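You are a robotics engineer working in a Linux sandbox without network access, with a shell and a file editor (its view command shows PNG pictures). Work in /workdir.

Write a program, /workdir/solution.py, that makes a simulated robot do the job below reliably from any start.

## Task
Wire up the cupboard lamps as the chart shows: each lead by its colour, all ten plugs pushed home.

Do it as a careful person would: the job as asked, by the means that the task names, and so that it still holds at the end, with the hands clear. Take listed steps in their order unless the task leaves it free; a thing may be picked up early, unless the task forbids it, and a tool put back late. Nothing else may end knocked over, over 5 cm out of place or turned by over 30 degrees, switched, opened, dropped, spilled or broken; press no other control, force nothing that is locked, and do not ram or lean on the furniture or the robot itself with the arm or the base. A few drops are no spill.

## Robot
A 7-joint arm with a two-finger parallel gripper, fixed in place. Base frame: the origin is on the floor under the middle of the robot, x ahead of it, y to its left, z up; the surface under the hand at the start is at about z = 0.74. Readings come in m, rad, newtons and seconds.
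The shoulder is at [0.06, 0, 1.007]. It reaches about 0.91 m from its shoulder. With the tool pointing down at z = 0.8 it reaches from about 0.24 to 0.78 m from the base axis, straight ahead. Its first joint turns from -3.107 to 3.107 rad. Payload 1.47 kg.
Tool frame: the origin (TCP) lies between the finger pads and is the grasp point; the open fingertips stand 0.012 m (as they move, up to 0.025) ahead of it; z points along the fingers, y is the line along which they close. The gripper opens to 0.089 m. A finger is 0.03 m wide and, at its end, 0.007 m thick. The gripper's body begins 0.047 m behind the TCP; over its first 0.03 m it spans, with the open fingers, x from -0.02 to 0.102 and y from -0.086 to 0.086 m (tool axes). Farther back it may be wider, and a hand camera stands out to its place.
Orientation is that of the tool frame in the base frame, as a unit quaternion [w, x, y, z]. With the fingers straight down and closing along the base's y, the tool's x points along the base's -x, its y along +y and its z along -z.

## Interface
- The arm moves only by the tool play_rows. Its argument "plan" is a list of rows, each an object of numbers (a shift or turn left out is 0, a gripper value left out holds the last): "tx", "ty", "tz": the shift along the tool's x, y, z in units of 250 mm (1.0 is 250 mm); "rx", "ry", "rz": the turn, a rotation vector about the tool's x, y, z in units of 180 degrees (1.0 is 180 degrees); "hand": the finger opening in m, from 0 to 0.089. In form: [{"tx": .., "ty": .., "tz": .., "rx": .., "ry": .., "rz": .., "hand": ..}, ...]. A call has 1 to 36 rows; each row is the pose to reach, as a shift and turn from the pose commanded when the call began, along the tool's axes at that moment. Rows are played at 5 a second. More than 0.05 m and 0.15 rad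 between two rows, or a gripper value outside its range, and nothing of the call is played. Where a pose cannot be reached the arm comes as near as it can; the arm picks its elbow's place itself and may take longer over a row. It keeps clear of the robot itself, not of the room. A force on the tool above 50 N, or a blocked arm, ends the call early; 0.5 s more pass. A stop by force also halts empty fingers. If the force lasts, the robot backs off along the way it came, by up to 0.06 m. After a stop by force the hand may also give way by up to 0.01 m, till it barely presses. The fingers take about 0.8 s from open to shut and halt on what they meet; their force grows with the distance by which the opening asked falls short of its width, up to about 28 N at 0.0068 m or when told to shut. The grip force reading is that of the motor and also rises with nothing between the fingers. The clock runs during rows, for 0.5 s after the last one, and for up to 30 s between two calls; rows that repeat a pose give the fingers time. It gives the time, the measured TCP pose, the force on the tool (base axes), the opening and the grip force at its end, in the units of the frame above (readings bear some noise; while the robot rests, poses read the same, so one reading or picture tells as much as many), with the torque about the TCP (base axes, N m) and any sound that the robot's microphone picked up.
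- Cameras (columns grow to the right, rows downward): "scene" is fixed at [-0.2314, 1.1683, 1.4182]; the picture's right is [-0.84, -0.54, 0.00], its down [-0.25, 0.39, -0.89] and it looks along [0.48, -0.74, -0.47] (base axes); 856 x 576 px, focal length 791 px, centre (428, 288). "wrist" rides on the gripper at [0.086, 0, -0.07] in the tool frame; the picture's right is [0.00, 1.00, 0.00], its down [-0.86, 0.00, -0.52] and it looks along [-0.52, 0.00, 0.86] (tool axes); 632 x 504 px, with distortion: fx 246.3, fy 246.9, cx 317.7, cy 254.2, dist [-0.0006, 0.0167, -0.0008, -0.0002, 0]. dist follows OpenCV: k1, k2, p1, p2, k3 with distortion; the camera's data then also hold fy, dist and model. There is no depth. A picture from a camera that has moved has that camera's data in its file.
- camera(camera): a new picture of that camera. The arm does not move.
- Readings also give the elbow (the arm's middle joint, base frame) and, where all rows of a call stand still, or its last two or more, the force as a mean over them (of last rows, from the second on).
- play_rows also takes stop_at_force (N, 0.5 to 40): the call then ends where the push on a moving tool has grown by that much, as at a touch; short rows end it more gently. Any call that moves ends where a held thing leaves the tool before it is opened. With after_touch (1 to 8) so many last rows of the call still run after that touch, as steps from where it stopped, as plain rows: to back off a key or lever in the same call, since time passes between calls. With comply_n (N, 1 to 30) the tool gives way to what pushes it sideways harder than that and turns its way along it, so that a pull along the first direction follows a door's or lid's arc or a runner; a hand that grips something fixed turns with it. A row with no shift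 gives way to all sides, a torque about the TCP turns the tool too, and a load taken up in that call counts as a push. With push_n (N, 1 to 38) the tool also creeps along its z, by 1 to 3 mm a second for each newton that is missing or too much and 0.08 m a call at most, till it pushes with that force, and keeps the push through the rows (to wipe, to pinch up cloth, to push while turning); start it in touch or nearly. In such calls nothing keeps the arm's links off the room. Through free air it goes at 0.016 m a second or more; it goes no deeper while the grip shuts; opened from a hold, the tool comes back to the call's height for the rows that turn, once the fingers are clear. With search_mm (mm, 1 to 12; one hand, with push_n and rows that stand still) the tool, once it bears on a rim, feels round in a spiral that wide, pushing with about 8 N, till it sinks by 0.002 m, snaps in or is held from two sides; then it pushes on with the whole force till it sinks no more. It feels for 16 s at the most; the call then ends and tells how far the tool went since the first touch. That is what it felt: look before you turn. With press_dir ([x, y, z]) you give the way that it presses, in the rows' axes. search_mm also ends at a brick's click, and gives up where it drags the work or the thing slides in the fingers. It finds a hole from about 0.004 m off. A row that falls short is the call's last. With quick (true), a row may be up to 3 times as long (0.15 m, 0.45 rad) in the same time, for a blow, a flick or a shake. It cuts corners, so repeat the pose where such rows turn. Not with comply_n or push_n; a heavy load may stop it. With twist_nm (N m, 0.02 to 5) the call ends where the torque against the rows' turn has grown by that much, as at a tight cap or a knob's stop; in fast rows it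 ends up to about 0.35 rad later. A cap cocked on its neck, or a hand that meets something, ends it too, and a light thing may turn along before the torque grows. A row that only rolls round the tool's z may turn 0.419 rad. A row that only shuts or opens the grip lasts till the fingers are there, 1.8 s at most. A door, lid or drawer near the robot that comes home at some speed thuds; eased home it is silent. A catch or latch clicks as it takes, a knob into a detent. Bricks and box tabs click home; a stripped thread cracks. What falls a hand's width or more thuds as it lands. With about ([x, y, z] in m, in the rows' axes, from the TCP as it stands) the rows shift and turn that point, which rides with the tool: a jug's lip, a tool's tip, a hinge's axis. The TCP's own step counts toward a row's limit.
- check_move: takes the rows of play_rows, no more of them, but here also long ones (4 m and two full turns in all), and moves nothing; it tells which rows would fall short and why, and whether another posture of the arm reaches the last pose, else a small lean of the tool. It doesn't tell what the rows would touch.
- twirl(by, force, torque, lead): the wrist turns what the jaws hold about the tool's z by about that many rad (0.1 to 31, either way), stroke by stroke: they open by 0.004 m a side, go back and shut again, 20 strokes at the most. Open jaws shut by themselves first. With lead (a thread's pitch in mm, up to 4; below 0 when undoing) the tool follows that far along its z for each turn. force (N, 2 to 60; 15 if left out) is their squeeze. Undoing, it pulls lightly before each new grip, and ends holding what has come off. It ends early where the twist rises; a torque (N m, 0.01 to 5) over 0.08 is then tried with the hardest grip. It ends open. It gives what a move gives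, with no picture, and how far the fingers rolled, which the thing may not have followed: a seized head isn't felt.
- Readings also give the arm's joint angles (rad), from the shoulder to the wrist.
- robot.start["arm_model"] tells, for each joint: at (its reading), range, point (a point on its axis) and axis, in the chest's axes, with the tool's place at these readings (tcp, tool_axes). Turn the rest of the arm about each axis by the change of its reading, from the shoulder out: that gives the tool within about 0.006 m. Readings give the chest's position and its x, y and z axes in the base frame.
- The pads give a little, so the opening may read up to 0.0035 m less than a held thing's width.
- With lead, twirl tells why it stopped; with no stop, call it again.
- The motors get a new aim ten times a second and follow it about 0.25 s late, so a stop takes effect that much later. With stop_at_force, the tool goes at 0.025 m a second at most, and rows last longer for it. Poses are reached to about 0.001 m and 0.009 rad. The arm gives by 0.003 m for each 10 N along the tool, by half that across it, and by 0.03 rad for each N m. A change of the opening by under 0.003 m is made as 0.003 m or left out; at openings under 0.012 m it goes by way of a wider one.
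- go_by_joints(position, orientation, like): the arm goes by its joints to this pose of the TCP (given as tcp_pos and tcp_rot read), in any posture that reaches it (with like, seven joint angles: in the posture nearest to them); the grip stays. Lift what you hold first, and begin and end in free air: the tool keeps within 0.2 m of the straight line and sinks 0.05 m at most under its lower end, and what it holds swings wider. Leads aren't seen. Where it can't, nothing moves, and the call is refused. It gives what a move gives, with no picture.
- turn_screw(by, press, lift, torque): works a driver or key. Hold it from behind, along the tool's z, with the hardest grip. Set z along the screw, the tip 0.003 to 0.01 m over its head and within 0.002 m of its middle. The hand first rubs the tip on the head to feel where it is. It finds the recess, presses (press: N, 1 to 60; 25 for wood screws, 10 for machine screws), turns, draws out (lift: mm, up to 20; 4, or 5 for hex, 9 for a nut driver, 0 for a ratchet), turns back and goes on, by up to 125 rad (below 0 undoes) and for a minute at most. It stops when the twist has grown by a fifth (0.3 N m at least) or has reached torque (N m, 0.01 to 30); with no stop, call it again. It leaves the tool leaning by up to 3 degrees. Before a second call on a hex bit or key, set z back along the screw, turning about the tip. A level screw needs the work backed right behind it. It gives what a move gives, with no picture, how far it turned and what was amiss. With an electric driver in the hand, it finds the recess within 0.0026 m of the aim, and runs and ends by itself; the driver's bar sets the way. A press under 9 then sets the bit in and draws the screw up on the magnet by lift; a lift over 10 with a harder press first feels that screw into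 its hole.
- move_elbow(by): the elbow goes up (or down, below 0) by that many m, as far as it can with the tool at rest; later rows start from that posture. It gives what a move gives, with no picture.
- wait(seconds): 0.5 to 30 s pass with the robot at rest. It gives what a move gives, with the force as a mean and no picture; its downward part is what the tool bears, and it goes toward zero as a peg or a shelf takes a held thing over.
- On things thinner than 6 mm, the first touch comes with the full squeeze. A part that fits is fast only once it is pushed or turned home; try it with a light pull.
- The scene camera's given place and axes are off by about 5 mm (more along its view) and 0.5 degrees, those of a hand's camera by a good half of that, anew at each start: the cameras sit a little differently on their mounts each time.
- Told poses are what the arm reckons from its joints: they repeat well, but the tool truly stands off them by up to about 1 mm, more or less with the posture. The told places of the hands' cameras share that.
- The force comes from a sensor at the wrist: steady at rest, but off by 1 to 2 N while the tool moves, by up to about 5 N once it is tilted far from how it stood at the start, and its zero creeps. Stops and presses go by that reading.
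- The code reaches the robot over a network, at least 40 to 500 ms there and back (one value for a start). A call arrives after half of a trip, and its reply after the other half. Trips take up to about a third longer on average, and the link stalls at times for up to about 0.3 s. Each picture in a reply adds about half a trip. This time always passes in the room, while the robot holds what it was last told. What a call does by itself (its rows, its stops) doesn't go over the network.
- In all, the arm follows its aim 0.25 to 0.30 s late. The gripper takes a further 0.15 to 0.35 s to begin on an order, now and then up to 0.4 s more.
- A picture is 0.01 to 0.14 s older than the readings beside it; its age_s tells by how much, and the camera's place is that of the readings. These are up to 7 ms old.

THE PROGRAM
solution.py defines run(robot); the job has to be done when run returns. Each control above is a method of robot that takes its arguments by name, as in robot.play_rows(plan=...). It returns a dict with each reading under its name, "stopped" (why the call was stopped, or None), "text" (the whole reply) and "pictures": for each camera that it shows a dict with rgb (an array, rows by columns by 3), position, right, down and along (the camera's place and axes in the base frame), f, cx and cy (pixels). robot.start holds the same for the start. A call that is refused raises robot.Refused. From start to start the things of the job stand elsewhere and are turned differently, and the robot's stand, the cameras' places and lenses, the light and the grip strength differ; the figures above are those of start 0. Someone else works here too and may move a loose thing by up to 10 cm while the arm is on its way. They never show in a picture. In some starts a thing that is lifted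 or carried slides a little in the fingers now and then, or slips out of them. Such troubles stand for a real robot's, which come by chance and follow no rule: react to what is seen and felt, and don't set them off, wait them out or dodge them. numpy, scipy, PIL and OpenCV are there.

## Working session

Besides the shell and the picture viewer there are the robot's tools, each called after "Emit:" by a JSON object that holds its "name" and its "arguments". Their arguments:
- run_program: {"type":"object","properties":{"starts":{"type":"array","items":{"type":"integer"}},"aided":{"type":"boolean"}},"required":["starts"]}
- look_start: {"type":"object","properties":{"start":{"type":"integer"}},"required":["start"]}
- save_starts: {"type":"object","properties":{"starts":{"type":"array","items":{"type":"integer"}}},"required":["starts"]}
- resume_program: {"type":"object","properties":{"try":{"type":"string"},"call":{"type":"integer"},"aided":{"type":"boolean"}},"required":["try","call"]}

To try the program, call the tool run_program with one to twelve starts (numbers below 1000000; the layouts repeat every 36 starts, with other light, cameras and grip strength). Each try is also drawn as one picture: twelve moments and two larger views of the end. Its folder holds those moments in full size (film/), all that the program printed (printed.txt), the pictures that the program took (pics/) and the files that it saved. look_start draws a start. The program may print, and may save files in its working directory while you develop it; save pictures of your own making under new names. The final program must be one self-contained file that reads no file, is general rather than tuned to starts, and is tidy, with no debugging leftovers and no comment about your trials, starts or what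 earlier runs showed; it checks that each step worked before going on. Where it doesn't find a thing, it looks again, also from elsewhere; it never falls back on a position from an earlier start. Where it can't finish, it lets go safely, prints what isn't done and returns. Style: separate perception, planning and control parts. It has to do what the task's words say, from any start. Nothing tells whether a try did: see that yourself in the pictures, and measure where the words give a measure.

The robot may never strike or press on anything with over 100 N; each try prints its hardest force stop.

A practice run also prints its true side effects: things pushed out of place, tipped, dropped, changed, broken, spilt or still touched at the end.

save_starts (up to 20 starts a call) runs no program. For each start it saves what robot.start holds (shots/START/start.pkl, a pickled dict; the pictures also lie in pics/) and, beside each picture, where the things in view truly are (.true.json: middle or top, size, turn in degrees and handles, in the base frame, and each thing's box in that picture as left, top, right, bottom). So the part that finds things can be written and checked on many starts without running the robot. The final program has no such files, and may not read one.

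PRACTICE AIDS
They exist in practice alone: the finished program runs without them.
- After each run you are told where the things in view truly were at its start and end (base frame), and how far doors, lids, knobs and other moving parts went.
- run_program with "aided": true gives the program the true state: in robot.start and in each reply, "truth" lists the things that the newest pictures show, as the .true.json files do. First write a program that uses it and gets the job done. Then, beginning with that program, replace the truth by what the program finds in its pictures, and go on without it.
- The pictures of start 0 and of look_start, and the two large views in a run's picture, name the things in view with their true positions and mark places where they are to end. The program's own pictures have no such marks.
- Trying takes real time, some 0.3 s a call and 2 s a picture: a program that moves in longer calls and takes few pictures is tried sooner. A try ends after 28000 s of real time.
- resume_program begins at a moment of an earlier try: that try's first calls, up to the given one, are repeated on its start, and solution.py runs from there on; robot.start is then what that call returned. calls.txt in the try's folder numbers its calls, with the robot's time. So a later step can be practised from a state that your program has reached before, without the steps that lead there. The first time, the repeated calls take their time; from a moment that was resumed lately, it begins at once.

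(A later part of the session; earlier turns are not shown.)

```bash
cd /workdir && wc -l src/*.py && cat build.sh && cat src/90_job.py
```

```text
  195 src/00_head.py
  200 src/10_view.py
  181 src/20_bench.py
  232 src/30_plugs.py
  146 src/40_plan.py
  305 src/50_work.py
  121 src/60_arm.py
  166 src/70_survey.py
  242 src/80_hand.py
  176 src/90_job.py
 1964 total
#!/bin/bash
# usage: ./build.sh [extra dev files...]
cd /workdir && cat src/*.py "$@" > solution.py && python3 -c "import ast;ast.parse(open('solution.py').read())" && wc -l solution.py
# ======================================================================================
# Control: the job
# ======================================================================================

class Job:
    """Looks over the bench, does the next thing that is needed, and so on till all is wired."""

    MOST_STEPS, MOST_KNOCKS = 32, 3
    PATIENCE = 4  # setbacks with one lead before the others get their turn
    PROUD = 0.003  # a plug that stands out farther than this is surely not home

    def __init__(self, robot):
        self.arm = Arm(robot)
        self.eyes = Eyes(self.arm)
        self.hand = Hand(self.eyes)
        self.bench, self.kinematics = self.eyes.bench, self.arm.kinematics
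        self.wiring = {}
        self.home = set()  # the sockets whose plugs have been pushed home
        self.front = None  # the latest map of the table in front of the rail
        self.at_work = []  # the leads that the present step is about
        self.setbacks = Counter()  # for each lead
        self.in_a_row = 0  # setbacks since the last step that worked
        self.misses = []  # the plugs, as they lay, that could not be taken to a socket

    def run(self):
        try:
            self.eyes.survey()
            self.wiring = self.eyes.read_chart()
            self.work()
        except Setback as setback:
            print(f"Stopping: {setback}.")
        self.eyes.withdraw()
        undone = [socket for socket in SOCKETS if socket not in self.home]
        print(f"Not done: no plug is home in {', '.join(undone)}." if undone else "All ten plugs are home.")

    def work(self):
        for _ in range(self.MOST_STEPS):
            try:
                if not self.step():
                    return
                self.in_a_row = 0
            except Setback as setback:
                print(f"Setback with {', '.join(self.at_work)}: {setback}.")
                self.setbacks.update(self.at_work)
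                self.in_a_row += 1
                self.hand.free_itself()
            if self.arm.knocks >= self.MOST_KNOCKS:
                raise Setback("the arm keeps meeting something that it does not see")

    def leads_to_do(self):
        """The leads that are not done yet; one that keeps giving trouble waits for the others."""
        rounds = {colour: self.setbacks[colour] // self.PATIENCE
                  for colour in COLOURS if not self.home.issuperset(self.wiring[colour])}
        return [colour for colour in rounds if rounds[colour] == min(rounds.values())]

    def step(self):
        """Look, and do the next thing; tells whether there was anything to do."""
        shift = (0.0, 0.06, -0.06)[self.in_a_row % 3]
        self.at_work = self.leads_to_do()
        self.front = self.eyes.map_front(shift)
        gaps = self.check_sockets()
        self.at_work = self.leads_to_do()
        if not self.at_work:
            return False
        plugged = self.bench.plugged
        begun = sorted((socket for socket in plugged if plugged[socket] in self.at_work), key=self.home.__contains__)
        if begun and begun[0] not in self.home:
            self.at_work = [plugged[begun[0]]]
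            mend = self.unplug if self.in_a_row % 4 == 3 else self.press_home
            mend(begun[0], gaps[begun[0]])
            return True
        chooser, plug = self.find_next(shift, look_behind=len(begun) < len(self.at_work))
        if plug is not None:
            self.plug_in(chooser, plug)
        elif begun and self.in_a_row:
            self.at_work = [plugged[begun[0]]]
            self.unplug(begun[0], gaps[begun[0]])
        else:
            raise Setback("no plug that can be taken is in sight")
        return True

    def check_sockets(self):
        """See that the plugs are still in their sockets; returns how far each stands out."""
        gaps = {socket: socket_gap(self.front.views, self.bench, socket) for socket in self.bench.plugged}
        for socket, gap in gaps.items():
            if gap is None or gap > self.PROUD or socket not in self.home:
                gap = gaps[socket] = self.eyes.inspect_socket(socket)
            if gap is None:
                del self.bench.plugged[socket]
            if gap is None or gap > self.PROUD:
                self.home.discard(socket)
        return gaps

    def times_missed(self, plug):
        return sum(miss.colour == plug.colour and np.linalg.norm(miss.frame.p - plug.frame.p) < 0.02 for miss in self.misses)

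    def find_next(self, shift, look_behind):
        """The plug to take next (or None) with the chooser that picked it."""
        def choose(table_map, most_misses):
            candidates = [plug for plug in plugs if plug.colour in self.at_work and self.times_missed(plug) <= most_misses]
            chooser = Chooser(self.kinematics, self.bench, self.wiring, self.front, plugs)
            return chooser, chooser.choose(candidates, table_map.taken(), self.times_missed)

        loose = Counter(COLOURS * 2) - Counter(self.bench.plugged.values())
        plugs = find_plugs(self.front, loose)
        chooser, plug = choose(self.front, 2)
        if plug is None and look_behind:
            back = self.eyes.map_back(shift)
            plugs += find_plugs(back, loose - Counter(plug.colour for plug in plugs))
            return choose(back, np.inf)
        return chooser, plug

    def plug_in(self, chooser, plug):
        """Take a loose plug to its socket and insert it; one that won't go in is put down, to be taken afresh."""
        hand = self.hand
        self.at_work = [plug.colour]
        self.misses.append(plug)
        hand.grip(hand.approach(plug, chooser.plugs, chooser.free_sockets(plug.colour)))
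        hand.lift()
        route = chooser.route(plug, self.arm.aim, hand.held)
        if route is None:
            raise Setback("there is no way to the socket with this grip")
        hand.carry(*route.wary, careful=True)
        hand.carry(*route.free)
        self.misses.pop()
        self.bench.plugged[route.socket] = plug.colour
        outcome = hand.insert(route.seat)
        if outcome == "out":
            self.park(route.socket)
            raise Setback(f"the plug did not find the hole of {route.socket}")
        hand.let_go()
        if outcome == "stuck":
            raise Setback(f"the plug did not go all the way into {route.socket}")
        self.home.add(route.socket)

    def park(self, socket):
        """Lay the held plug down near the socket that it has come out of."""
        taken = self.front.taken(but=self.bench.plugged.pop(socket))
        self.hand.put_down(plan_parking(self.kinematics, self.bench, socket, self.hand.held, taken))

    def regrip(self, socket, gap):
        """Grip the plug that is in a socket."""
        plan = plan_regrip(self.kinematics, self.bench, socket, gap)
        if plan is None or not self.eyes.travel(plan[0].hover()):
            raise Setback(f"the plug in {socket} is out of reach")
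        return self.hand.grip_in_socket(*plan)

    def press_home(self, socket, gap):
        """Push home a plug that is part way in."""
        mating = self.regrip(socket, gap)
        snapped = mating.push_home()
        firm = -mating.load()[0] > 25
        mating.relax()
        self.hand.let_go()
        if not snapped:
            gap = self.eyes.inspect_socket(socket)
            if not firm or gap is None or gap > 0.002:
                raise Setback(f"the plug in {socket} did not go home")
        self.home.add(socket)

    def unplug(self, socket, gap):
        """Take a plug out again, so that its lead can be laid afresh."""
        mating = self.regrip(socket, gap)
        self.home.discard(socket)
        self.misses = [miss for miss in self.misses if miss.colour != self.bench.plugged[socket]]
        came_out = mating.pull(Mating.MOST_PUSH)
        mating.relax()
        if not came_out:
            self.hand.let_go()
            raise Setback(f"the plug in {socket} did not come out")
        self.hand.back_off(mating.seat)
        self.park(socket)


def run(robot):
    Job(robot).run()
```

```bash
cd /workdir && cat src/80_hand.py src/70_survey.py
```

```text
# ======================================================================================
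# Control: handling plugs
# ======================================================================================

class Mating:
    """Pushes a held plug into a socket or pulls it out, in small steps that keep it free of side loads.

    The arm bends sideways under a push, which would jam the barrel in its hole.
    """

    MOST_PUSH = 40.0  # N
    GIVE = np.array([0.0006, 0.00025, 0.00025])  # m for each newton, along and across the socket
    STRIDE = np.array([0.0015, 0.001, 0.001])
    ENGAGED = 0.0025  # a barrel that is this deep has passed the socket's mouth

    def __init__(self, arm, seat, held):
        self.arm, self.seat, self.held = arm, seat, held
        self.rest, self.snaps = arm.force, arm.snaps

    def depth(self):
        """How far the barrel's tip is beyond the socket's face."""
        return self.seat.into(self.arm.pose.out(self.held.p))[0] + PLUG_TIP - PLUG_FRONT

    def load(self):
        """The force on the plug, in the socket's axes."""
        return (self.arm.force - self.rest) @ self.seat.R

    def steer(self, push):
        """One step towards pushing with this force, straight and square."""
        arm = self.arm
        shift = np.clip(self.GIVE * (self.load() + [push, 0, 0]), -self.STRIDE, self.STRIDE)
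        tilt = turn_between(arm.pose.R, self.seat.R @ self.held.R.T)
        tip = self.held.out([PLUG_TIP, 0, 0])
        arm.nudge(arm.aim.offset(tip, 0.6 * tilt).offset(-tip).shifted(self.seat.R @ shift))
        if not arm.holding():
            raise Setback("the plug slipped out of the fingers at its socket")

    def enter(self):
        """Press lightly, so that the socket's mouth leads the barrel in; tells whether it did."""
        stalls = 0
        for _ in range(14):
            before = self.depth()
            self.steer(7.0)
            stalls = stalls + 1 if self.depth() < before + 0.0002 else 0
            if self.depth() > self.ENGAGED or stalls == 4:
                break
        return self.depth() > self.ENGAGED

    def push_home(self):
        """Push ever harder till the plug snaps in, then on to its stop; tells whether it snapped."""
        for _ in range(32):
            if self.arm.snaps > self.snaps:
                firm = min(max(6.0 - self.load()[0], 18.0), self.MOST_PUSH + 2)
                for _ in range(4):
                    self.steer(firm)
                return True
            push, depth = -self.load()[0], self.depth()
            if push > self.MOST_PUSH or depth > 0.0135 or (push > 18 and depth < self.ENGAGED):
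                break
            self.steer(self.MOST_PUSH + 3)
        return False

    def pull(self, most):
        """Pull with up to this force; tells whether the plug came out."""
        self.relax()
        for _ in range(36):
            self.steer(-most - 2)
            if self.depth() < -0.001:
                return True
            if self.load()[0] > most:
                break
        return False

    def relax(self):
        """Take the load off the plug."""
        if np.linalg.norm(self.load()) > 2.5:
            self.arm.move(self.arm.pose, speed=0.02, free=False)
        for _ in range(4):
            if np.linalg.norm(self.load()) > 2.5:
                self.steer(0.0)
        self.arm.aim = self.arm.pose


class Hand:
    """Takes, carries, inserts and lets go of one plug at a time."""

    SNAG = 12.0  # N; more than this on the way means that the cord is caught
    SWAY = 0.016  # how far a tug on a pinched cord takes the chart from its place
    MOST_STROKES = 20

    def __init__(self, eyes):
        self.eyes, self.arm, self.bench = eyes, eyes.arm, eyes.bench
        self.held = None  # the held plug's frame in the tool frame
        self.trail = []  # the tool poses that it has come through since it was gripped

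    def approach(self, plug, others, sockets):
        """Look at a lying plug from close by and from just above; returns its grasp."""
        arm, eyes = self.arm, self.eyes
        yaw = heading(plug.frame.R[:, 0])
        view = eyes.look(plug.frame.p + UP * 0.17, plug.frame.p, [yaw, yaw + 0.3, yaw - 0.3])
        views, taken = [view] if view else [], np.zeros((0, 3))
        for hovering in (False, True):
            if views:
                plug = self._recognise(views, plug)
                taken = TableMap(views[:1], plug.frame, (-0.04, 0.03), (-0.03, 0.03), -0.004).taken()
            grasp = plan_grasp(arm.kinematics, self.bench, plug.frame, taken, others, sockets)
            if grasp is None:
                raise Setback(f"there is no room to take the {plug.colour} plug")
            if hovering:
                return grasp
            if not eyes.travel(grasp.hover()):
                raise Setback(f"the {plug.colour} plug is out of reach")
            views.append(eyes.snap())

    @staticmethod
    def _recognise(views, plug):
        found = identify_plug(views, plug.colour, plug.frame)
        latest = agreement(views[-1:], found.colour, found.frame)
        if found.colour != plug.colour or found.match < 0.55 or latest < 0.45:
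            raise Setback(f"the {plug.colour} plug is not where it was")
        return found

    def grip(self, grasp):
        """Come down round a plug from its hovering pose and close the fingers."""
        arm = self.arm
        arm.move(grasp.hover(), grasp.tool.offset((0, 0, -0.025)), speed=0.08)
        arm.move(grasp.tool, speed=0.015, stop_at_force=5, free=False)
        if np.linalg.norm(arm.pose.p - grasp.tool.p) > 0.004:
            raise Setback("the fingers met something above the plug")
        along, _, down = arm.pose.into(grasp.tool.out(grasp.held.p))
        self.held, self.trail = Frame(np.array([along, 0.0, down]), grasp.held.R), [arm.aim]
        arm.grip(0.0)
        if not arm.holding():
            raise Setback("the fingers did not close on the plug")

    def grip_in_socket(self, grasp, seat):
        """Grip a plug that is in its socket, without straining it; returns its mating."""
        mating = Mating(self.arm, seat, grasp.held)
        self.grip(grasp)
        mating.relax()
        return mating

    def carry(self, *poses, careful=False):
        """Move the held plug through tool poses; a careful move stops if the cord catches."""
        for pose in poses:
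            options = {"stop_at_force": self.SNAG} if careful else {"gently": True}
            arrived = self.arm.move(pose, speed=0.1, turn_rate=0.5, **options)
            if not self.arm.holding():
                raise Setback("the plug slipped out of the fingers")
            if not arrived:
                raise Setback("the lead could not be moved on")
            self.trail.append(pose)

    def lift(self):
        self.carry(self.arm.aim.offset((0, 0, -HOVER)), careful=True)

    def grip_cord(self, grasp):
        """Come down astride a cord till a finger is on the table, and close the fingers."""
        arm = self.arm
        if not self.eyes.travel(grasp.hover()):
            raise Setback("the pinched cord is out of reach")
        arm.move(grasp.tool.offset((0, 0, -0.02)), speed=0.08)
        arm.move(grasp.tool, speed=0.015, stop_at_force=3, free=False)
        if np.linalg.norm(arm.pose.p - grasp.tool.p) > 0.005:
            raise Setback("the fingers met something above the cord")
        arm.move(grasp.tool, hand=0.0, free=False)
        arm.grip(0.0)
        arm.move(grasp.tool.offset((0, 0, -0.015)), speed=0.025)

    def draw_cord(self, pose):
        if not self.arm.move(pose, speed=0.025, stop_at_force=self.SNAG) or not self.arm.holding_cord():
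            raise Setback("the pinched cord was lost or could not be moved")

    def rock(self, rocking):
        """Tug a pinched cord both ways till the chart no longer comes along; tells whether it did at all."""
        self.eyes.travel(self.arm.kinematics.tool)
        at_first = self.eyes.watch_chart()
        self.grip_cord(rocking.grasp)
        shift, skipped = 0.0, [0] * len(rocking.tugs)
        for stroke in range(self.MOST_STROKES):
            dragged = False
            for index, tug in enumerate(rocking.tugs):
                goal = max(self.SWAY, tug.way * shift + self.SWAY / 2)
                for step in range(skipped[index], len(tug.poses)):
                    self.draw_cord(tug.poses[step])
                    shift = chart_shift(at_first, self.eyes.watch_chart())
                    if shift is None or abs(shift) > 3 * self.SWAY:
                        raise Setback("the chart is hidden or is being dragged away")
                    if tug.way * shift > goal:
                        dragged, skipped[index] = True, max(step - 2, 0)
                        break
            if not dragged:
                self.draw_cord(rocking.rest)
                self.let_go()
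                return stroke > 0
        raise Setback("the cord is still pinched under the chart")

    def insert(self, seat):
        """Bring the plug into its socket; tells whether it is "home", "stuck" on the way in, or still "out"."""
        mouth = before_seat(seat, self.held, 0.0125, 0.0)
        self.carry(before_seat(seat, self.held, height=0.0), careful=True)
        self.arm.move(mouth, speed=0.01, stop_at_force=6)
        mating = Mating(self.arm, seat, self.held)
        for searching in (False, True):
            if searching:
                self.arm.move(mouth, speed=0.01, stop_at_force=6)
                self.arm.feel_for_hole(seat.R[:, 0])
            if (searching or mating.enter()) and mating.push_home():
                mating.relax()
                return "home"
            if not mating.pull(6.0):
                mating.relax()
                return "stuck"
        self.back_off(seat)
        return "out"

    def back_off(self, seat):
        self.arm.move(before_seat(seat, self.held, STANDOFF + 0.006, 0.0), speed=0.025, stop_at_force=self.SNAG)

    def let_go(self):
        """Open the fingers and draw them back."""
        self.arm.grip(OPENING)
        self.arm.move(self.arm.aim.offset((0, 0, -HOVER)), speed=0.08)
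        self.held, self.trail = None, []

    def put_down(self, tool):
        """Lower the held plug to this tool pose, or till it bears on something, and let go."""
        self.arm.move(raised(tool, self.arm.aim.p[2]), speed=0.1, stop_at_force=self.SNAG)
        self.arm.move(tool.shifted(UP * 0.0005), speed=0.025, stop_at_force=4, free=False)
        self.let_go()

    def free_itself(self):
        """After a setback: take a held plug back the way it came, and leave the hand open and clear."""
        if self.held is not None and self.arm.holding():
            for pose in self.trail[:0:-1]:
                if not self.arm.move(pose, speed=0.1, turn_rate=0.5, stop_at_force=self.SNAG):
                    break
            self.put_down(self.trail[0])
        elif self.held is not None or self.arm.holding_cord() or self.arm.aim.p[2] < TABLE_Z + 0.07:
            self.let_go()


# ======================================================================================
# Control: looking
# ======================================================================================

class Eyes:
    """Takes wrist pictures from chosen places, and surveys the bench."""

    def __init__(self, arm):
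        self.arm, self.bench = arm, Bench()
        self.mount = np.zeros(6)
        self.told_mounts = []

    def snap(self):
        """A view from where the hand is."""
        picture = self.arm.picture("wrist")
        told = View(picture, self.arm.pose, self.arm.width, self.bench, self.mount).told
        self.told_mounts.append(self.arm.pose.inverse() @ told)
        in_hand = Frame(np.mean([m.p for m in self.told_mounts], axis=0),
                        Rotation.from_matrix([m.R for m in self.told_mounts]).mean().as_matrix())
        return View(picture, told @ in_hand.inverse(), self.arm.width, self.bench, self.mount)

    def travel(self, pose):
        """Take the empty hand to a pose; tells whether it got there."""
        arm = self.arm
        joints = arm.kinematics.solve(pose)
        if joints is None:
            return False
        change = np.abs(joints - arm.joints)
        if arm.elbow_strayed() or change[0] > 0.3 or change[6] > 1.0:
            self._swing_near(pose)
        if np.linalg.norm(arm.aim.p - pose.p) < 0.001 and np.linalg.norm(turn_between(arm.aim.R, pose.R)) < 0.01:
            return True
        return arm.move(*plan_travel(arm.kinematics, self.bench, arm.aim, pose), hand=OPENING)

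    def _swing_near(self, pose):
        """Go by the joints to the pose or above it, if need be by way of a pose near the robot."""
        arm, kinematics = self.arm, self.arm.kinematics

        def drawn_in(pose):
            bearing = kinematics.bearing(pose.p)
            place = kinematics.shoulder + [0.36 * np.cos(bearing), 0.36 * np.sin(bearing), -0.03]
            return Frame(place, tool_axes(kinematics.coordinates(pose)[3]))

        def swing(*goals):
            return any(swing_is_free(kinematics, self.bench, arm.joints, goal) and arm.swing_to(goal) for goal in goals)

        above = [raised(pose, TABLE_Z + height) for height in (0.125, 0.18)]
        if arm.aim.p[2] < TABLE_Z + 0.12:
            arm.move(raised(arm.aim, TABLE_Z + 0.125))
        if not swing(*above):
            if not swing(drawn_in(pose), drawn_in(arm.aim)):
                arm.move(*plan_travel(kinematics, self.bench, arm.aim, drawn_in(arm.aim)))
            swing(*above, drawn_in(pose))

    def look(self, eye, target, yaws=None):
        """A view of the target from about the eye's place, or None."""
        if yaws is None:
            yaws = [self.arm.kinematics.coordinates(self.arm.aim)[3], self.facing()]
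        pose = plan_view(self.arm.kinematics, self.bench.boxes(), eye, target, yaws)
        return self.snap() if pose is not None and self.travel(pose) else None

    def look_along(self, stations, yaws=None):
        """Views for (eye, target) pairs in the rail frame, beginning at the nearer end."""
        pairs = [self.bench.rail.out(pair) for pair in stations]
        if np.linalg.norm(pairs[-1][0] - self.arm.aim.p) < np.linalg.norm(pairs[0][0] - self.arm.aim.p):
            pairs.reverse()
        return [view for view in (self.look(eye, target, yaws) for eye, target in pairs) if view is not None]

    def facing(self):
        """The yaw that points into the sockets."""
        return heading(self.bench.rail.R[:, 1])

    def survey(self):
        """Find the rail and its sockets, the table's edges and the chart."""
        views = []
        for ahead in (0.47, 0.56, 0.38):
            views += self._look_from_above(ahead)
            self.bench.rail = None
            self.bench.rail = find_rail([view.renewed(self.mount) for view in views])
            if self.bench.rail is not None and self._measure_sockets():
                break
        else:
            raise Setback("the rail and its sockets were not found")
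        views = [view.renewed(self.mount) for view in views]
        self.bench.top = find_table(views, self.bench)
        self.bench.chart = find_chart(views, self.bench)

    def locate_chart(self):
        for depth in (0.06, 0.0):
            views = self.look_along([((x, depth, 0.4), (x, 0.18, 0)) for x in (0.08, 0.32, 0.56)], [self.facing()])
            chart = find_chart(views, self.bench) if views else None
            if chart is not None:
                self.bench.chart = chart
                return
        raise Setback("the chart was not found")

    def read_chart(self):
        """The wiring that the chart shows."""
        for attempt, eye in enumerate([(0, 0.2, 0.3), (0, 0.3, 0.25), (0.06, 0.16, 0.33), (-0.06, 0.24, 0.26)] * 2):
            if self.bench.chart is None or attempt in (2, 4):
                self.locate_chart()
            sheet = self.bench.chart_sheet()
            view = self.look(sheet.out(eye), sheet.out([0, 0.16, 0]), [self.facing()])
            wiring = view and read_chart(view, sheet)
            if wiring:
                return wiring
        raise Setback("the chart could not be read")

    def watch_chart(self):
        """The chart's print as the fixed camera sees it now."""
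        view = View(self.arm.picture("scene"), self.arm.pose, self.arm.width, self.bench, np.zeros(6))
        return chart_print(view, self.bench.chart_sheet())

    def _look_from_above(self, ahead):
        poses = [Frame(np.array([ahead, side, TABLE_Z + 0.33]), tool_axes(0, 0, CAMERA_TILT)) for side in (0.45, 0.17, -0.11)]
        poses = [pose for pose in poses if self.arm.kinematics.solve(pose) is not None]
        if self.arm.aim.p[1] < 0.17:
            poses.reverse()
        self.arm.move(raised(self.arm.aim, TABLE_Z + 0.33), hand=OPENING)
        return [self.snap() for pose in poses if self.travel(pose)]

    def _measure_sockets(self):
        """Look at the sockets with the hand turned three ways, which also shows how the camera sits."""
        views = []
        for depth, height in ((-0.10, 0.16), (-0.12, 0.19)):
            for yaw, shift in ((1.9, -0.03), (-1.9, 0.03)):
                stations = [((x + shift, depth, height), (x, 0, SOCKET_HEIGHT)) for x in (0.07, 0.28, 0.54)]
                views += self.look_along(stations, [self.facing() + yaw, self.facing() + 0.75 * yaw])
            self.bench.rail, self.mount, sound = fit_sockets(views, self.bench.rail, self.mount)
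            if sound:
                return True
        return False

    def inspect_socket(self, socket):
        """How far the plug in a socket stands out from home, seen from close by; None if it isn't there."""
        seat = self.bench.seat(socket)
        for eye in ((-0.015, 0, 0.16), (-0.03, 0.04, 0.17)):
            view = self.look(seat.out(eye), seat.p, [self.facing()])
            gap = view and socket_gap([view], self.bench, socket)
            if gap is not None:
                return gap
        return None

    def withdraw(self):
        """Leave the open hand well above the bench."""
        self.arm.move(raised(self.arm.aim, TABLE_Z + 0.2), speed=0.025, hand=OPENING, stop_at_force=10)

    def map_front(self, shift=0.0):
        """A map of the table between the rail and the robot."""
        stations = [((x + shift, -0.04, 0.29), (x + shift, -0.11, 0)) for x in (-0.06, 0.17, 0.4, 0.63)]
        (left, front), (right, _) = self.bench.top
        return self._map(self.look_along(stations, [self.facing()]), (left, right), (front, 0.1))

    def map_back(self, shift=0.0):
        """A map of the table behind the rail."""
        self.locate_chart()
        stations = [((x + shift, 0.15, 0.3), (x + shift, 0.16, 0)) for x in (-0.02, 0.2, 0.42, 0.64)]
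        (left, _), (right, back) = self.bench.top
        return self._map(self.look_along(stations, [self.facing()]), (left, right), (0.0, back))

    def _map(self, views, x_span, y_span):
        if not views:
            raise Setback("no viewpoint could be reached")
        return TableMap(views, self.bench.rail, x_span, y_span, PLUG_HALF)
```

```bash
cd /workdir && cat src/00_head.py src/10_view.py
```

```text
"""Wire up the cupboard lamps: read the chart, then plug in both ends of the five leads.

Perception finds the rail, its sockets, the chart and the plugs in wrist pictures.
Planning chooses viewpoints, grasps, the order of work and where loose ends are laid.
Control moves the arm, checks each step and repeats what did not work.
"""
from collections import Counter
from dataclasses import dataclass
from functools import cached_property, lru_cache, partial
from itertools import product

import cv2
import numpy as np
from scipy.ndimage import label, maximum_filter
from scipy.optimize import least_squares, linear_sum_assignment
from scipy.spatial.transform import Rotation

# ======================================================================================
# Dimensions of the kit (m) and geometry
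# ======================================================================================

TABLE_Z = 0.74
UP = np.array([0.0, 0.0, 1.0])

# Rail frame: the origin is on the table under the first socket; x runs along the rail to the
# lamps, y into the sockets, z up.
SOCKETS = {"power unit OUT": 0.0, "dimmer IN": 0.085, "dimmer OUT": 0.135, "splitter IN": 0.22,
           "splitter A": 0.265, "splitter B": 0.30, "splitter C": 0.335,
           "sink lamp": 0.44, "rack lamp": 0.54, "coffee lamp": 0.64}
SOCKET_HEIGHT = 0.036
RAIL_SPAN, RAIL_DEPTH, RAIL_HEIGHT, CLAMP = (-0.114, 0.706), (-0.003, 0.089), 0.018, 0.022
UNIT_DEPTH = 0.072
UNITS = ((-0.085, 0.026, 0.058), (0.065, 0.155, 0.058), (0.2, 0.361, 0.058),  # from, to, top
         (0.404, 0.476, 0.065), (0.504, 0.576, 0.065), (0.604, 0.676, 0.065))

CHART_WIDTH, CHART_LENGTH, CHART_LEAN, CHART_BASE = 0.42, 0.305, np.radians(30), 0.193

# Plug frame: the origin is in the middle of the square body; x points to the barrel's tip.
PLUG_HALF, PLUG_FRONT, PLUG_TIP, PLUG_TAIL = 0.0064, 0.014, 0.024, -0.024
LEAD_LENGTH = {"black": 0.204, "grey": 0.204, "red": 0.224, "yellow": 0.375, "blue": 0.545}
COLOURS = tuple(LEAD_LENGTH)
OPENING = 0.022  # of the empty hand


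def unit(v):
    return v / np.linalg.norm(v, axis=-1, keepdims=True)


def ramp(x, low, high):
    return np.clip((x - low) / (high - low), 0.0, 1.0)


def wrap(angle):
    return (angle + np.pi) % (2 * np.pi) - np.pi


def turn(rotvec):
    return cv2.Rodrigues(np.array(rotvec, float))[0]


def turn_between(a, b):
    """The rotation vector, in the axes of a, that takes orientation a to b."""
    return Rotation.from_matrix(a.T @ b).as_rotvec()


def between(x, low, high):
    return (x >= low) & (x <= high)


def heading(direction):
    return np.arctan2(direction[1], direction[0])


@dataclass
class Frame:
    """A place p with axes R (as columns)."""
    p: np.ndarray
    R: np.ndarray

    def __matmul__(self, other):
        return Frame(self.out(other.p), self.R @ other.R)

    def inverse(self):
        return Frame(-self.p @ self.R, self.R.T)

    def out(self, points):
        return np.asarray(points, float) @ self.R.T + self.p

    def into(self, points):
        return (np.asarray(points, float) - self.p) @ self.R

    def shifted(self, by):
        return Frame(self.p + by, self.R)

    def offset(self, shift=(0, 0, 0), rotvec=(0, 0, 0)):
        """This frame, shifted and turned along its own axes."""
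        return self @ Frame(np.array(shift, float), turn(rotvec))


def level_frame(x, y, z, yaw):
    return Frame(np.array([x, y, z], float), turn([0, 0, yaw]))


@dataclass
class Box:
    frame: Frame
    low: tuple
    high: tuple

    def distance(self, points):
        """Signed distance of points from the box."""
        local = self.frame.into(points)
        gap = np.maximum(self.low - local, local - self.high)
        return np.linalg.norm(np.maximum(gap, 0), axis=-1) + np.minimum(gap.max(axis=-1), 0)

    def corners(self):
        return self.frame.out(list(product(*zip(self.low, self.high))))

    def hit(self, origin, rays):
        """How far each ray goes till it meets the box (inf for a miss)."""
        start = self.frame.into(origin)
        near, far = 0.0, np.inf
        for axis in range(3):
            slope = rays @ self.frame.R[:, axis].astype(np.float32) + 1e-9
            a = float(self.low[axis] - start[axis]) / slope
            b = float(self.high[axis] - start[axis]) / slope
            near, far = np.maximum(near, np.minimum(a, b)), np.minimum(far, np.maximum(a, b))
        return np.where(near < far, near, np.inf)


def plug_box(frame):
    return Box(frame, (PLUG_TAIL, -PLUG_HALF, -PLUG_HALF), (PLUG_FRONT + 0.006, PLUG_HALF, PLUG_HALF))


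def fingertip_z(opening):
    """How far the fingertips stand ahead of the TCP: the fingers swing on parallel links."""
    return np.sqrt(0.055 ** 2 - (opening / 2 - 0.009) ** 2) - 0.030


def hand_parts(opening):
    """The gripper as convex parts, each given by the corners of its two end faces (tool frame)."""
    def slab(z, half_x, y_low, y_high, x=0.0):
        return [(x - half_x, y_low, z), (x + half_x, y_low, z), (x + half_x, y_high, z), (x - half_x, y_high, z)]

    y, tip = opening / 2, fingertip_z(opening)
    sections = [slab(tip, 0.015, y, y + 0.007), slab(tip - 0.036, 0.016, y, y + 0.014),
                slab(tip - 0.058, 0.017, y, y + 0.035), slab(-0.09, 0.018, 0.01, 0.062)]
    finger = [np.array(a + b) for a, b in zip(sections, sections[1:])]
    body = [slab(-0.047, 0.022, -0.035, 0.035), slab(-0.075, 0.038, -0.052, 0.052), slab(-0.30, 0.06, -0.055, 0.055)]
    camera = slab(-0.05, 0.02, -0.022, 0.022, 0.085) + slab(-0.10, 0.025, -0.022, 0.022, 0.085)
    return (finger + [part * [1, -1, 1] for part in finger]
            + [np.array(a + b) for a, b in zip(body, body[1:])] + [np.array(camera)])


class Bench:
    """What stands still: the rail, the table top and the chart, as far as they are known."""

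    def __init__(self):
        self.rail = None
        self.chart = None  # level frame at the middle of the chart's foot, axes like the rail's
        self.top = ((RAIL_SPAN[0] - 0.2, -0.2), (RAIL_SPAN[1] + 0.15, 0.3))  # table, in the rail frame
        self.plugged = {}  # socket: colour of the plug in it

    def rail_boxes(self):
        if self.rail is None:
            return []
        (x0, x1), (y0, y1) = RAIL_SPAN, RAIL_DEPTH
        return ([Box(self.rail, (x0, y0, 0), (x1, y1, RAIL_HEIGHT)),
                 Box(self.rail, (x0 - CLAMP, 0.027, 0), (x1 + CLAMP, 0.06, RAIL_HEIGHT + 0.003))]
                + [Box(self.rail, (a, 0, 0), (b, UNIT_DEPTH, top)) for a, b, top in UNITS])

    def chart_sheet(self):
        """The chart's face: x to the right, y up the sheet, z out of it."""
        return self.chart.offset(rotvec=(np.pi / 2 - CHART_LEAN, 0, 0))

    def chart_boxes(self):
        if self.chart is None:
            return []
        half = CHART_WIDTH / 2 + 0.005
        return [Box(self.chart_sheet(), (-half, 0, -0.03), (half, CHART_LENGTH + 0.005, 0.006)),
                Box(self.chart, (-half, 0, 0), (half, CHART_BASE, 0.01))]

    def boxes(self):
        return self.rail_boxes() + self.chart_boxes() + [plug_box(self.seat(socket)) for socket in self.plugged]

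    def table_margin(self, points):
        """How far points lie inside the table's edges."""
        local = self.rail.into(points)[..., :2]
        return np.minimum(local - self.top[0], self.top[1] - local).min(axis=-1)

    def seat(self, socket):
        """The frame of a plug that is home in this socket."""
        return self.rail.offset((SOCKETS[socket], -PLUG_FRONT, SOCKET_HEIGHT), (0, 0, np.pi / 2))


# ======================================================================================
# Perception: pictures
# ======================================================================================

@lru_cache(maxsize=4)
def pixel_rays(shape, focal, centre, dist):
    """The unit ray of each pixel, in the camera's axes."""
    matrix = np.array([[focal[0], 0, centre[0]], [0, focal[1], centre[1]], [0, 0, 1]])
    pixels = np.indices(shape)[::-1].reshape(2, -1).T.astype(np.float32)
    flat = cv2.undistortPoints(pixels[:, None], matrix, np.array(dist))[:, 0]
    return unit(np.c_[flat, np.ones(len(flat))]).reshape(*shape, 3).astype(np.float32)


def blur(image, sigma):
    return cv2.GaussianBlur(np.asarray(image, np.float32), (0, 0), sigma)


def local_mean(image, weight, sigma, default):
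    """A wide weighted blur, which tends to the default where there is no weight."""
    size = image.shape[1::-1]
    weight = weight.astype(np.float32)[..., None]
    stack = cv2.resize(np.dstack([image * weight, weight]), None, fx=0.25, fy=0.25, interpolation=cv2.INTER_AREA)
    stack = blur(stack, sigma / 4)
    mean = (stack[..., :-1] + 0.01 * default) / (stack[..., -1:] + 0.01)
    return cv2.resize(mean.astype(np.float32), size)


class View:
    """One wrist picture, with its camera and what its pixels show.

    `mount` is how the camera truly sits relative to its told place: a shift and a turn.
    """

    def __init__(self, picture, tool, opening, bench, mount):
        self.picture, self.tool, self.opening, self.bench = picture, tool, opening, bench
        self.rgb = np.asarray(picture["rgb"])
        self.shape = self.rgb.shape[:2]
        axes = np.array([picture["right"], picture["down"], picture["along"]], float).T
        self.told = Frame(np.array(picture["position"], float), Rotation.from_matrix(axes).as_matrix())
        self.camera = self.told.offset(mount[:3], mount[3:])
        self.focal = (float(picture["f"]), float(picture.get("fy", picture["f"])))
        self.centre = (float(picture["cx"]), float(picture["cy"]))
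        self.dist = tuple(float(k) for k in picture.get("dist", np.zeros(5)))

    def renewed(self, mount):
        """The same picture, read with what is now known of the camera and the bench."""
        return View(self.picture, self.tool, self.opening, self.bench, mount)

    def project(self, points, camera=None):
        local = (camera or self.camera).into(points)
        depth = np.maximum(local[..., 2], 1e-3)
        x, y = np.clip(local[..., 0] / depth, -4, 4), np.clip(local[..., 1] / depth, -4, 4)
        k1, k2, p1, p2, k3 = self.dist
        r2 = x * x + y * y
        gain = 1 + r2 * (k1 + r2 * (k2 + r2 * k3))
        bent = [x * gain + 2 * p1 * x * y + p2 * (r2 + 2 * x * x), y * gain + p1 * (r2 + 2 * y * y) + 2 * p2 * x * y]
        return np.stack(bent, axis=-1) * self.focal + self.centre

    def sample(self, image, points):
        """The image's values where a 2-D array of points shows; 0 outside the picture."""
        pixels = self.project(points).astype(np.float32)
        return cv2.remap(np.asarray(image, np.float32), pixels[..., 0], pixels[..., 1], cv2.INTER_LINEAR)

    def outline(self, parts, margin):
        """Mask of convex parts, widened by a margin in pixels."""
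        mask = np.zeros(self.shape, np.uint8)
        for part in parts:
            if self.camera.into(part)[:, 2].max() > 0.02:
                cv2.fillConvexPoly(mask, cv2.convexHull(np.round(self.project(part)).astype(np.int32)), 1)
        return cv2.dilate(mask, np.ones((2 * margin + 1,) * 2, np.uint8)) > 0

    @cached_property
    def rays(self):
        return pixel_rays(self.shape, self.focal, self.centre, self.dist) @ self.camera.R.T.astype(np.float32)

    @cached_property
    def open_sight(self):
        """The pixels that the gripper doesn't cover."""
        parts = hand_parts(self.opening)
        fingers = self.outline([self.tool.out(part) for part in parts[:6]], 6)
        palm_row = self.project(self.tool.out([0.024, 0, -0.047]))[1]
        fingers[int(min(palm_row, 0.84 * self.shape[0])):] = True
        return ~fingers

    @cached_property
    def rail_range(self):
        """For each pixel, how far away the rail or a unit on it is."""
        return self._range(self.bench.rail_boxes())

    @cached_property
    def chart_range(self):
        return self._range(self.bench.chart_boxes())

    def _range(self, boxes):
        coarse = np.ascontiguousarray(self.rays[::2, ::2])
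        nearest = np.full(coarse.shape[:2], np.inf, np.float32)
        for box in boxes:
            nearest = np.minimum(nearest, box.hit(self.camera.p, coarse))
        nearest = cv2.erode(np.minimum(nearest, 9).astype(np.float32), np.ones((3, 3), np.uint8))
        return nearest.repeat(2, 0).repeat(2, 1)[:self.shape[0], :self.shape[1]]

    @cached_property
    def over_table(self):
        """The pixels in open sight whose rays end on the table top, unless something stands on it."""
        reach = (self.camera.p[2] - TABLE_Z) / np.maximum(-self.rays[..., 2], 0.02)
        if self.bench.rail is None:
            inside = reach < 0.7
        else:
            inside = self.bench.table_margin(self.camera.p + self.rays * reach[..., None]) > 0.003
        return inside & self.open_sight & (self.chart_range > 5)

    @cached_property
    def on_table(self):
        return self.over_table & (self.rail_range > 5)

    @cached_property
    def tones(self):
        """Per pixel: log red over green, log green over blue, log brightness."""
        level = np.log(blur(self.rgb, 0.7) + 6)
        return np.dstack([level[..., 0] - level[..., 1], level[..., 1] - level[..., 2], level[..., 1]])

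    @cached_property
    def wood(self):
        """The tones of the bare table near each pixel, with its light, shade and sheen."""
        region = self.on_table if self.on_table.sum() > 2000 else self.open_sight
        warmth = self.tones[..., 0] + self.tones[..., 1]
        low, high = np.percentile(warmth[region], [40, 90])
        usual = np.median(self.tones[region & (warmth >= low) & (warmth <= high)], axis=0)
        off = self.tones - usual
        bare = region & (warmth > 0.55 * (usual[0] + usual[1])) & (off[..., 0] < 0.15) & (off[..., 1] < 0.2)
        bare = cv2.erode(bare.astype(np.uint8), np.ones((3, 3), np.uint8))
        return local_mean(self.tones, bare, 12, usual)

    @cached_property
    def relative(self):
        return self.tones - self.wood

    @cached_property
    def paleness(self):
        """0 for wood, about 1 for anything white, grey or black."""
        return -(self.relative[..., 0] + self.relative[..., 1]) / np.clip(self.wood[..., 0] + self.wood[..., 1], 0.3, 0.62)

    @cached_property
    def darkness(self):
        """How much darker each pixel is than its surroundings, for things no wider than a plug."""
        size = 2 * int(0.013 * self.focal[0] / max(self.camera.p[2] - TABLE_Z, 0.1)) + 1
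        level = np.ascontiguousarray(self.tones[..., 2])
        return cv2.morphologyEx(level, cv2.MORPH_BLACKHAT, cv2.getStructuringElement(cv2.MORPH_ELLIPSE, (size, size)))

    @cached_property
    def evidence(self):
        """For each lead colour, how much each pixel shows it (0 to 1); grey counts as black too."""
        red_green, green_blue = self.relative[..., 0], self.relative[..., 1]
        blue = ramp(-(self.tones[..., 0] + self.tones[..., 1]) - 0.4 * (red_green + green_blue), 0.45, 0.85)
        red = ramp(red_green - 0.3 * np.maximum(green_blue, 0), 0.1, 0.36)
        yellow = ramp(green_blue - np.abs(red_green), 0.14, 0.46)
        plain = (1 - blue) * (1 - red) * (1 - yellow)
        grey = ramp(self.paleness, 0.25, 0.7) * plain
        black = np.maximum(grey, ramp(self.darkness, 0.35, 0.8) * plain)
        return {"red": red, "yellow": yellow, "blue": blue, "black": black, "grey": grey}

    def telling(self, colour, place=None):
        """The pixels that tell whether something of this colour is at this place, or on the table."""
        if colour in ("black", "grey"):
            mask = self.on_table
        else:
            distance = 5 if place is None else np.linalg.norm(place - self.camera.p)
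            mask = self.open_sight & (self.rail_range > distance) & (self.chart_range > 5)
        seats = [self.bench.seat(socket) for socket in self.bench.plugged]
        others = [plug_box(seat).corners() for seat in seats if place is None or np.linalg.norm(seat.p - place) > 0.015]
        return mask & ~self.outline(others, 2)


def grid(frame, xs, ys, z=0.0):
    """Points of a plane in this frame; rows go along y."""
    x, y = np.meshgrid(xs, ys)
    return frame.out(np.dstack([x, y, np.full_like(x, z)]))


def mosaic(views, images, masks, points):
    """The mean of the images over the points, nearer views counting more; and where anything was seen."""
    total = weights = 0.0
    for view, image, mask in zip(views, images, masks):
        weight = (view.sample(mask, points) > 0.99) / np.linalg.norm(points - view.camera.p, axis=-1) ** 6
        values = view.sample(image, points).reshape(*weight.shape, -1)
        total, weights = total + values * weight[..., None], weights + weight
    return (total / np.maximum(weights, 1e-9)[..., None]).astype(np.float32), weights > 0


def peak(scores):
    """Row and column of the highest score, to a fraction of a pixel."""
    index = np.unravel_index(scores.argmax(), scores.shape)
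    place = np.array(index, float)
    for axis, line in enumerate((scores[:, index[1]], scores[index[0]])):
        i = index[axis]
        if 0 < i < len(line) - 1:
            place[axis] += 0.5 * (line[i - 1] - line[i + 1]) / min(line[i - 1] - 2 * line[i] + line[i + 1], -1e-9)
    return place
```

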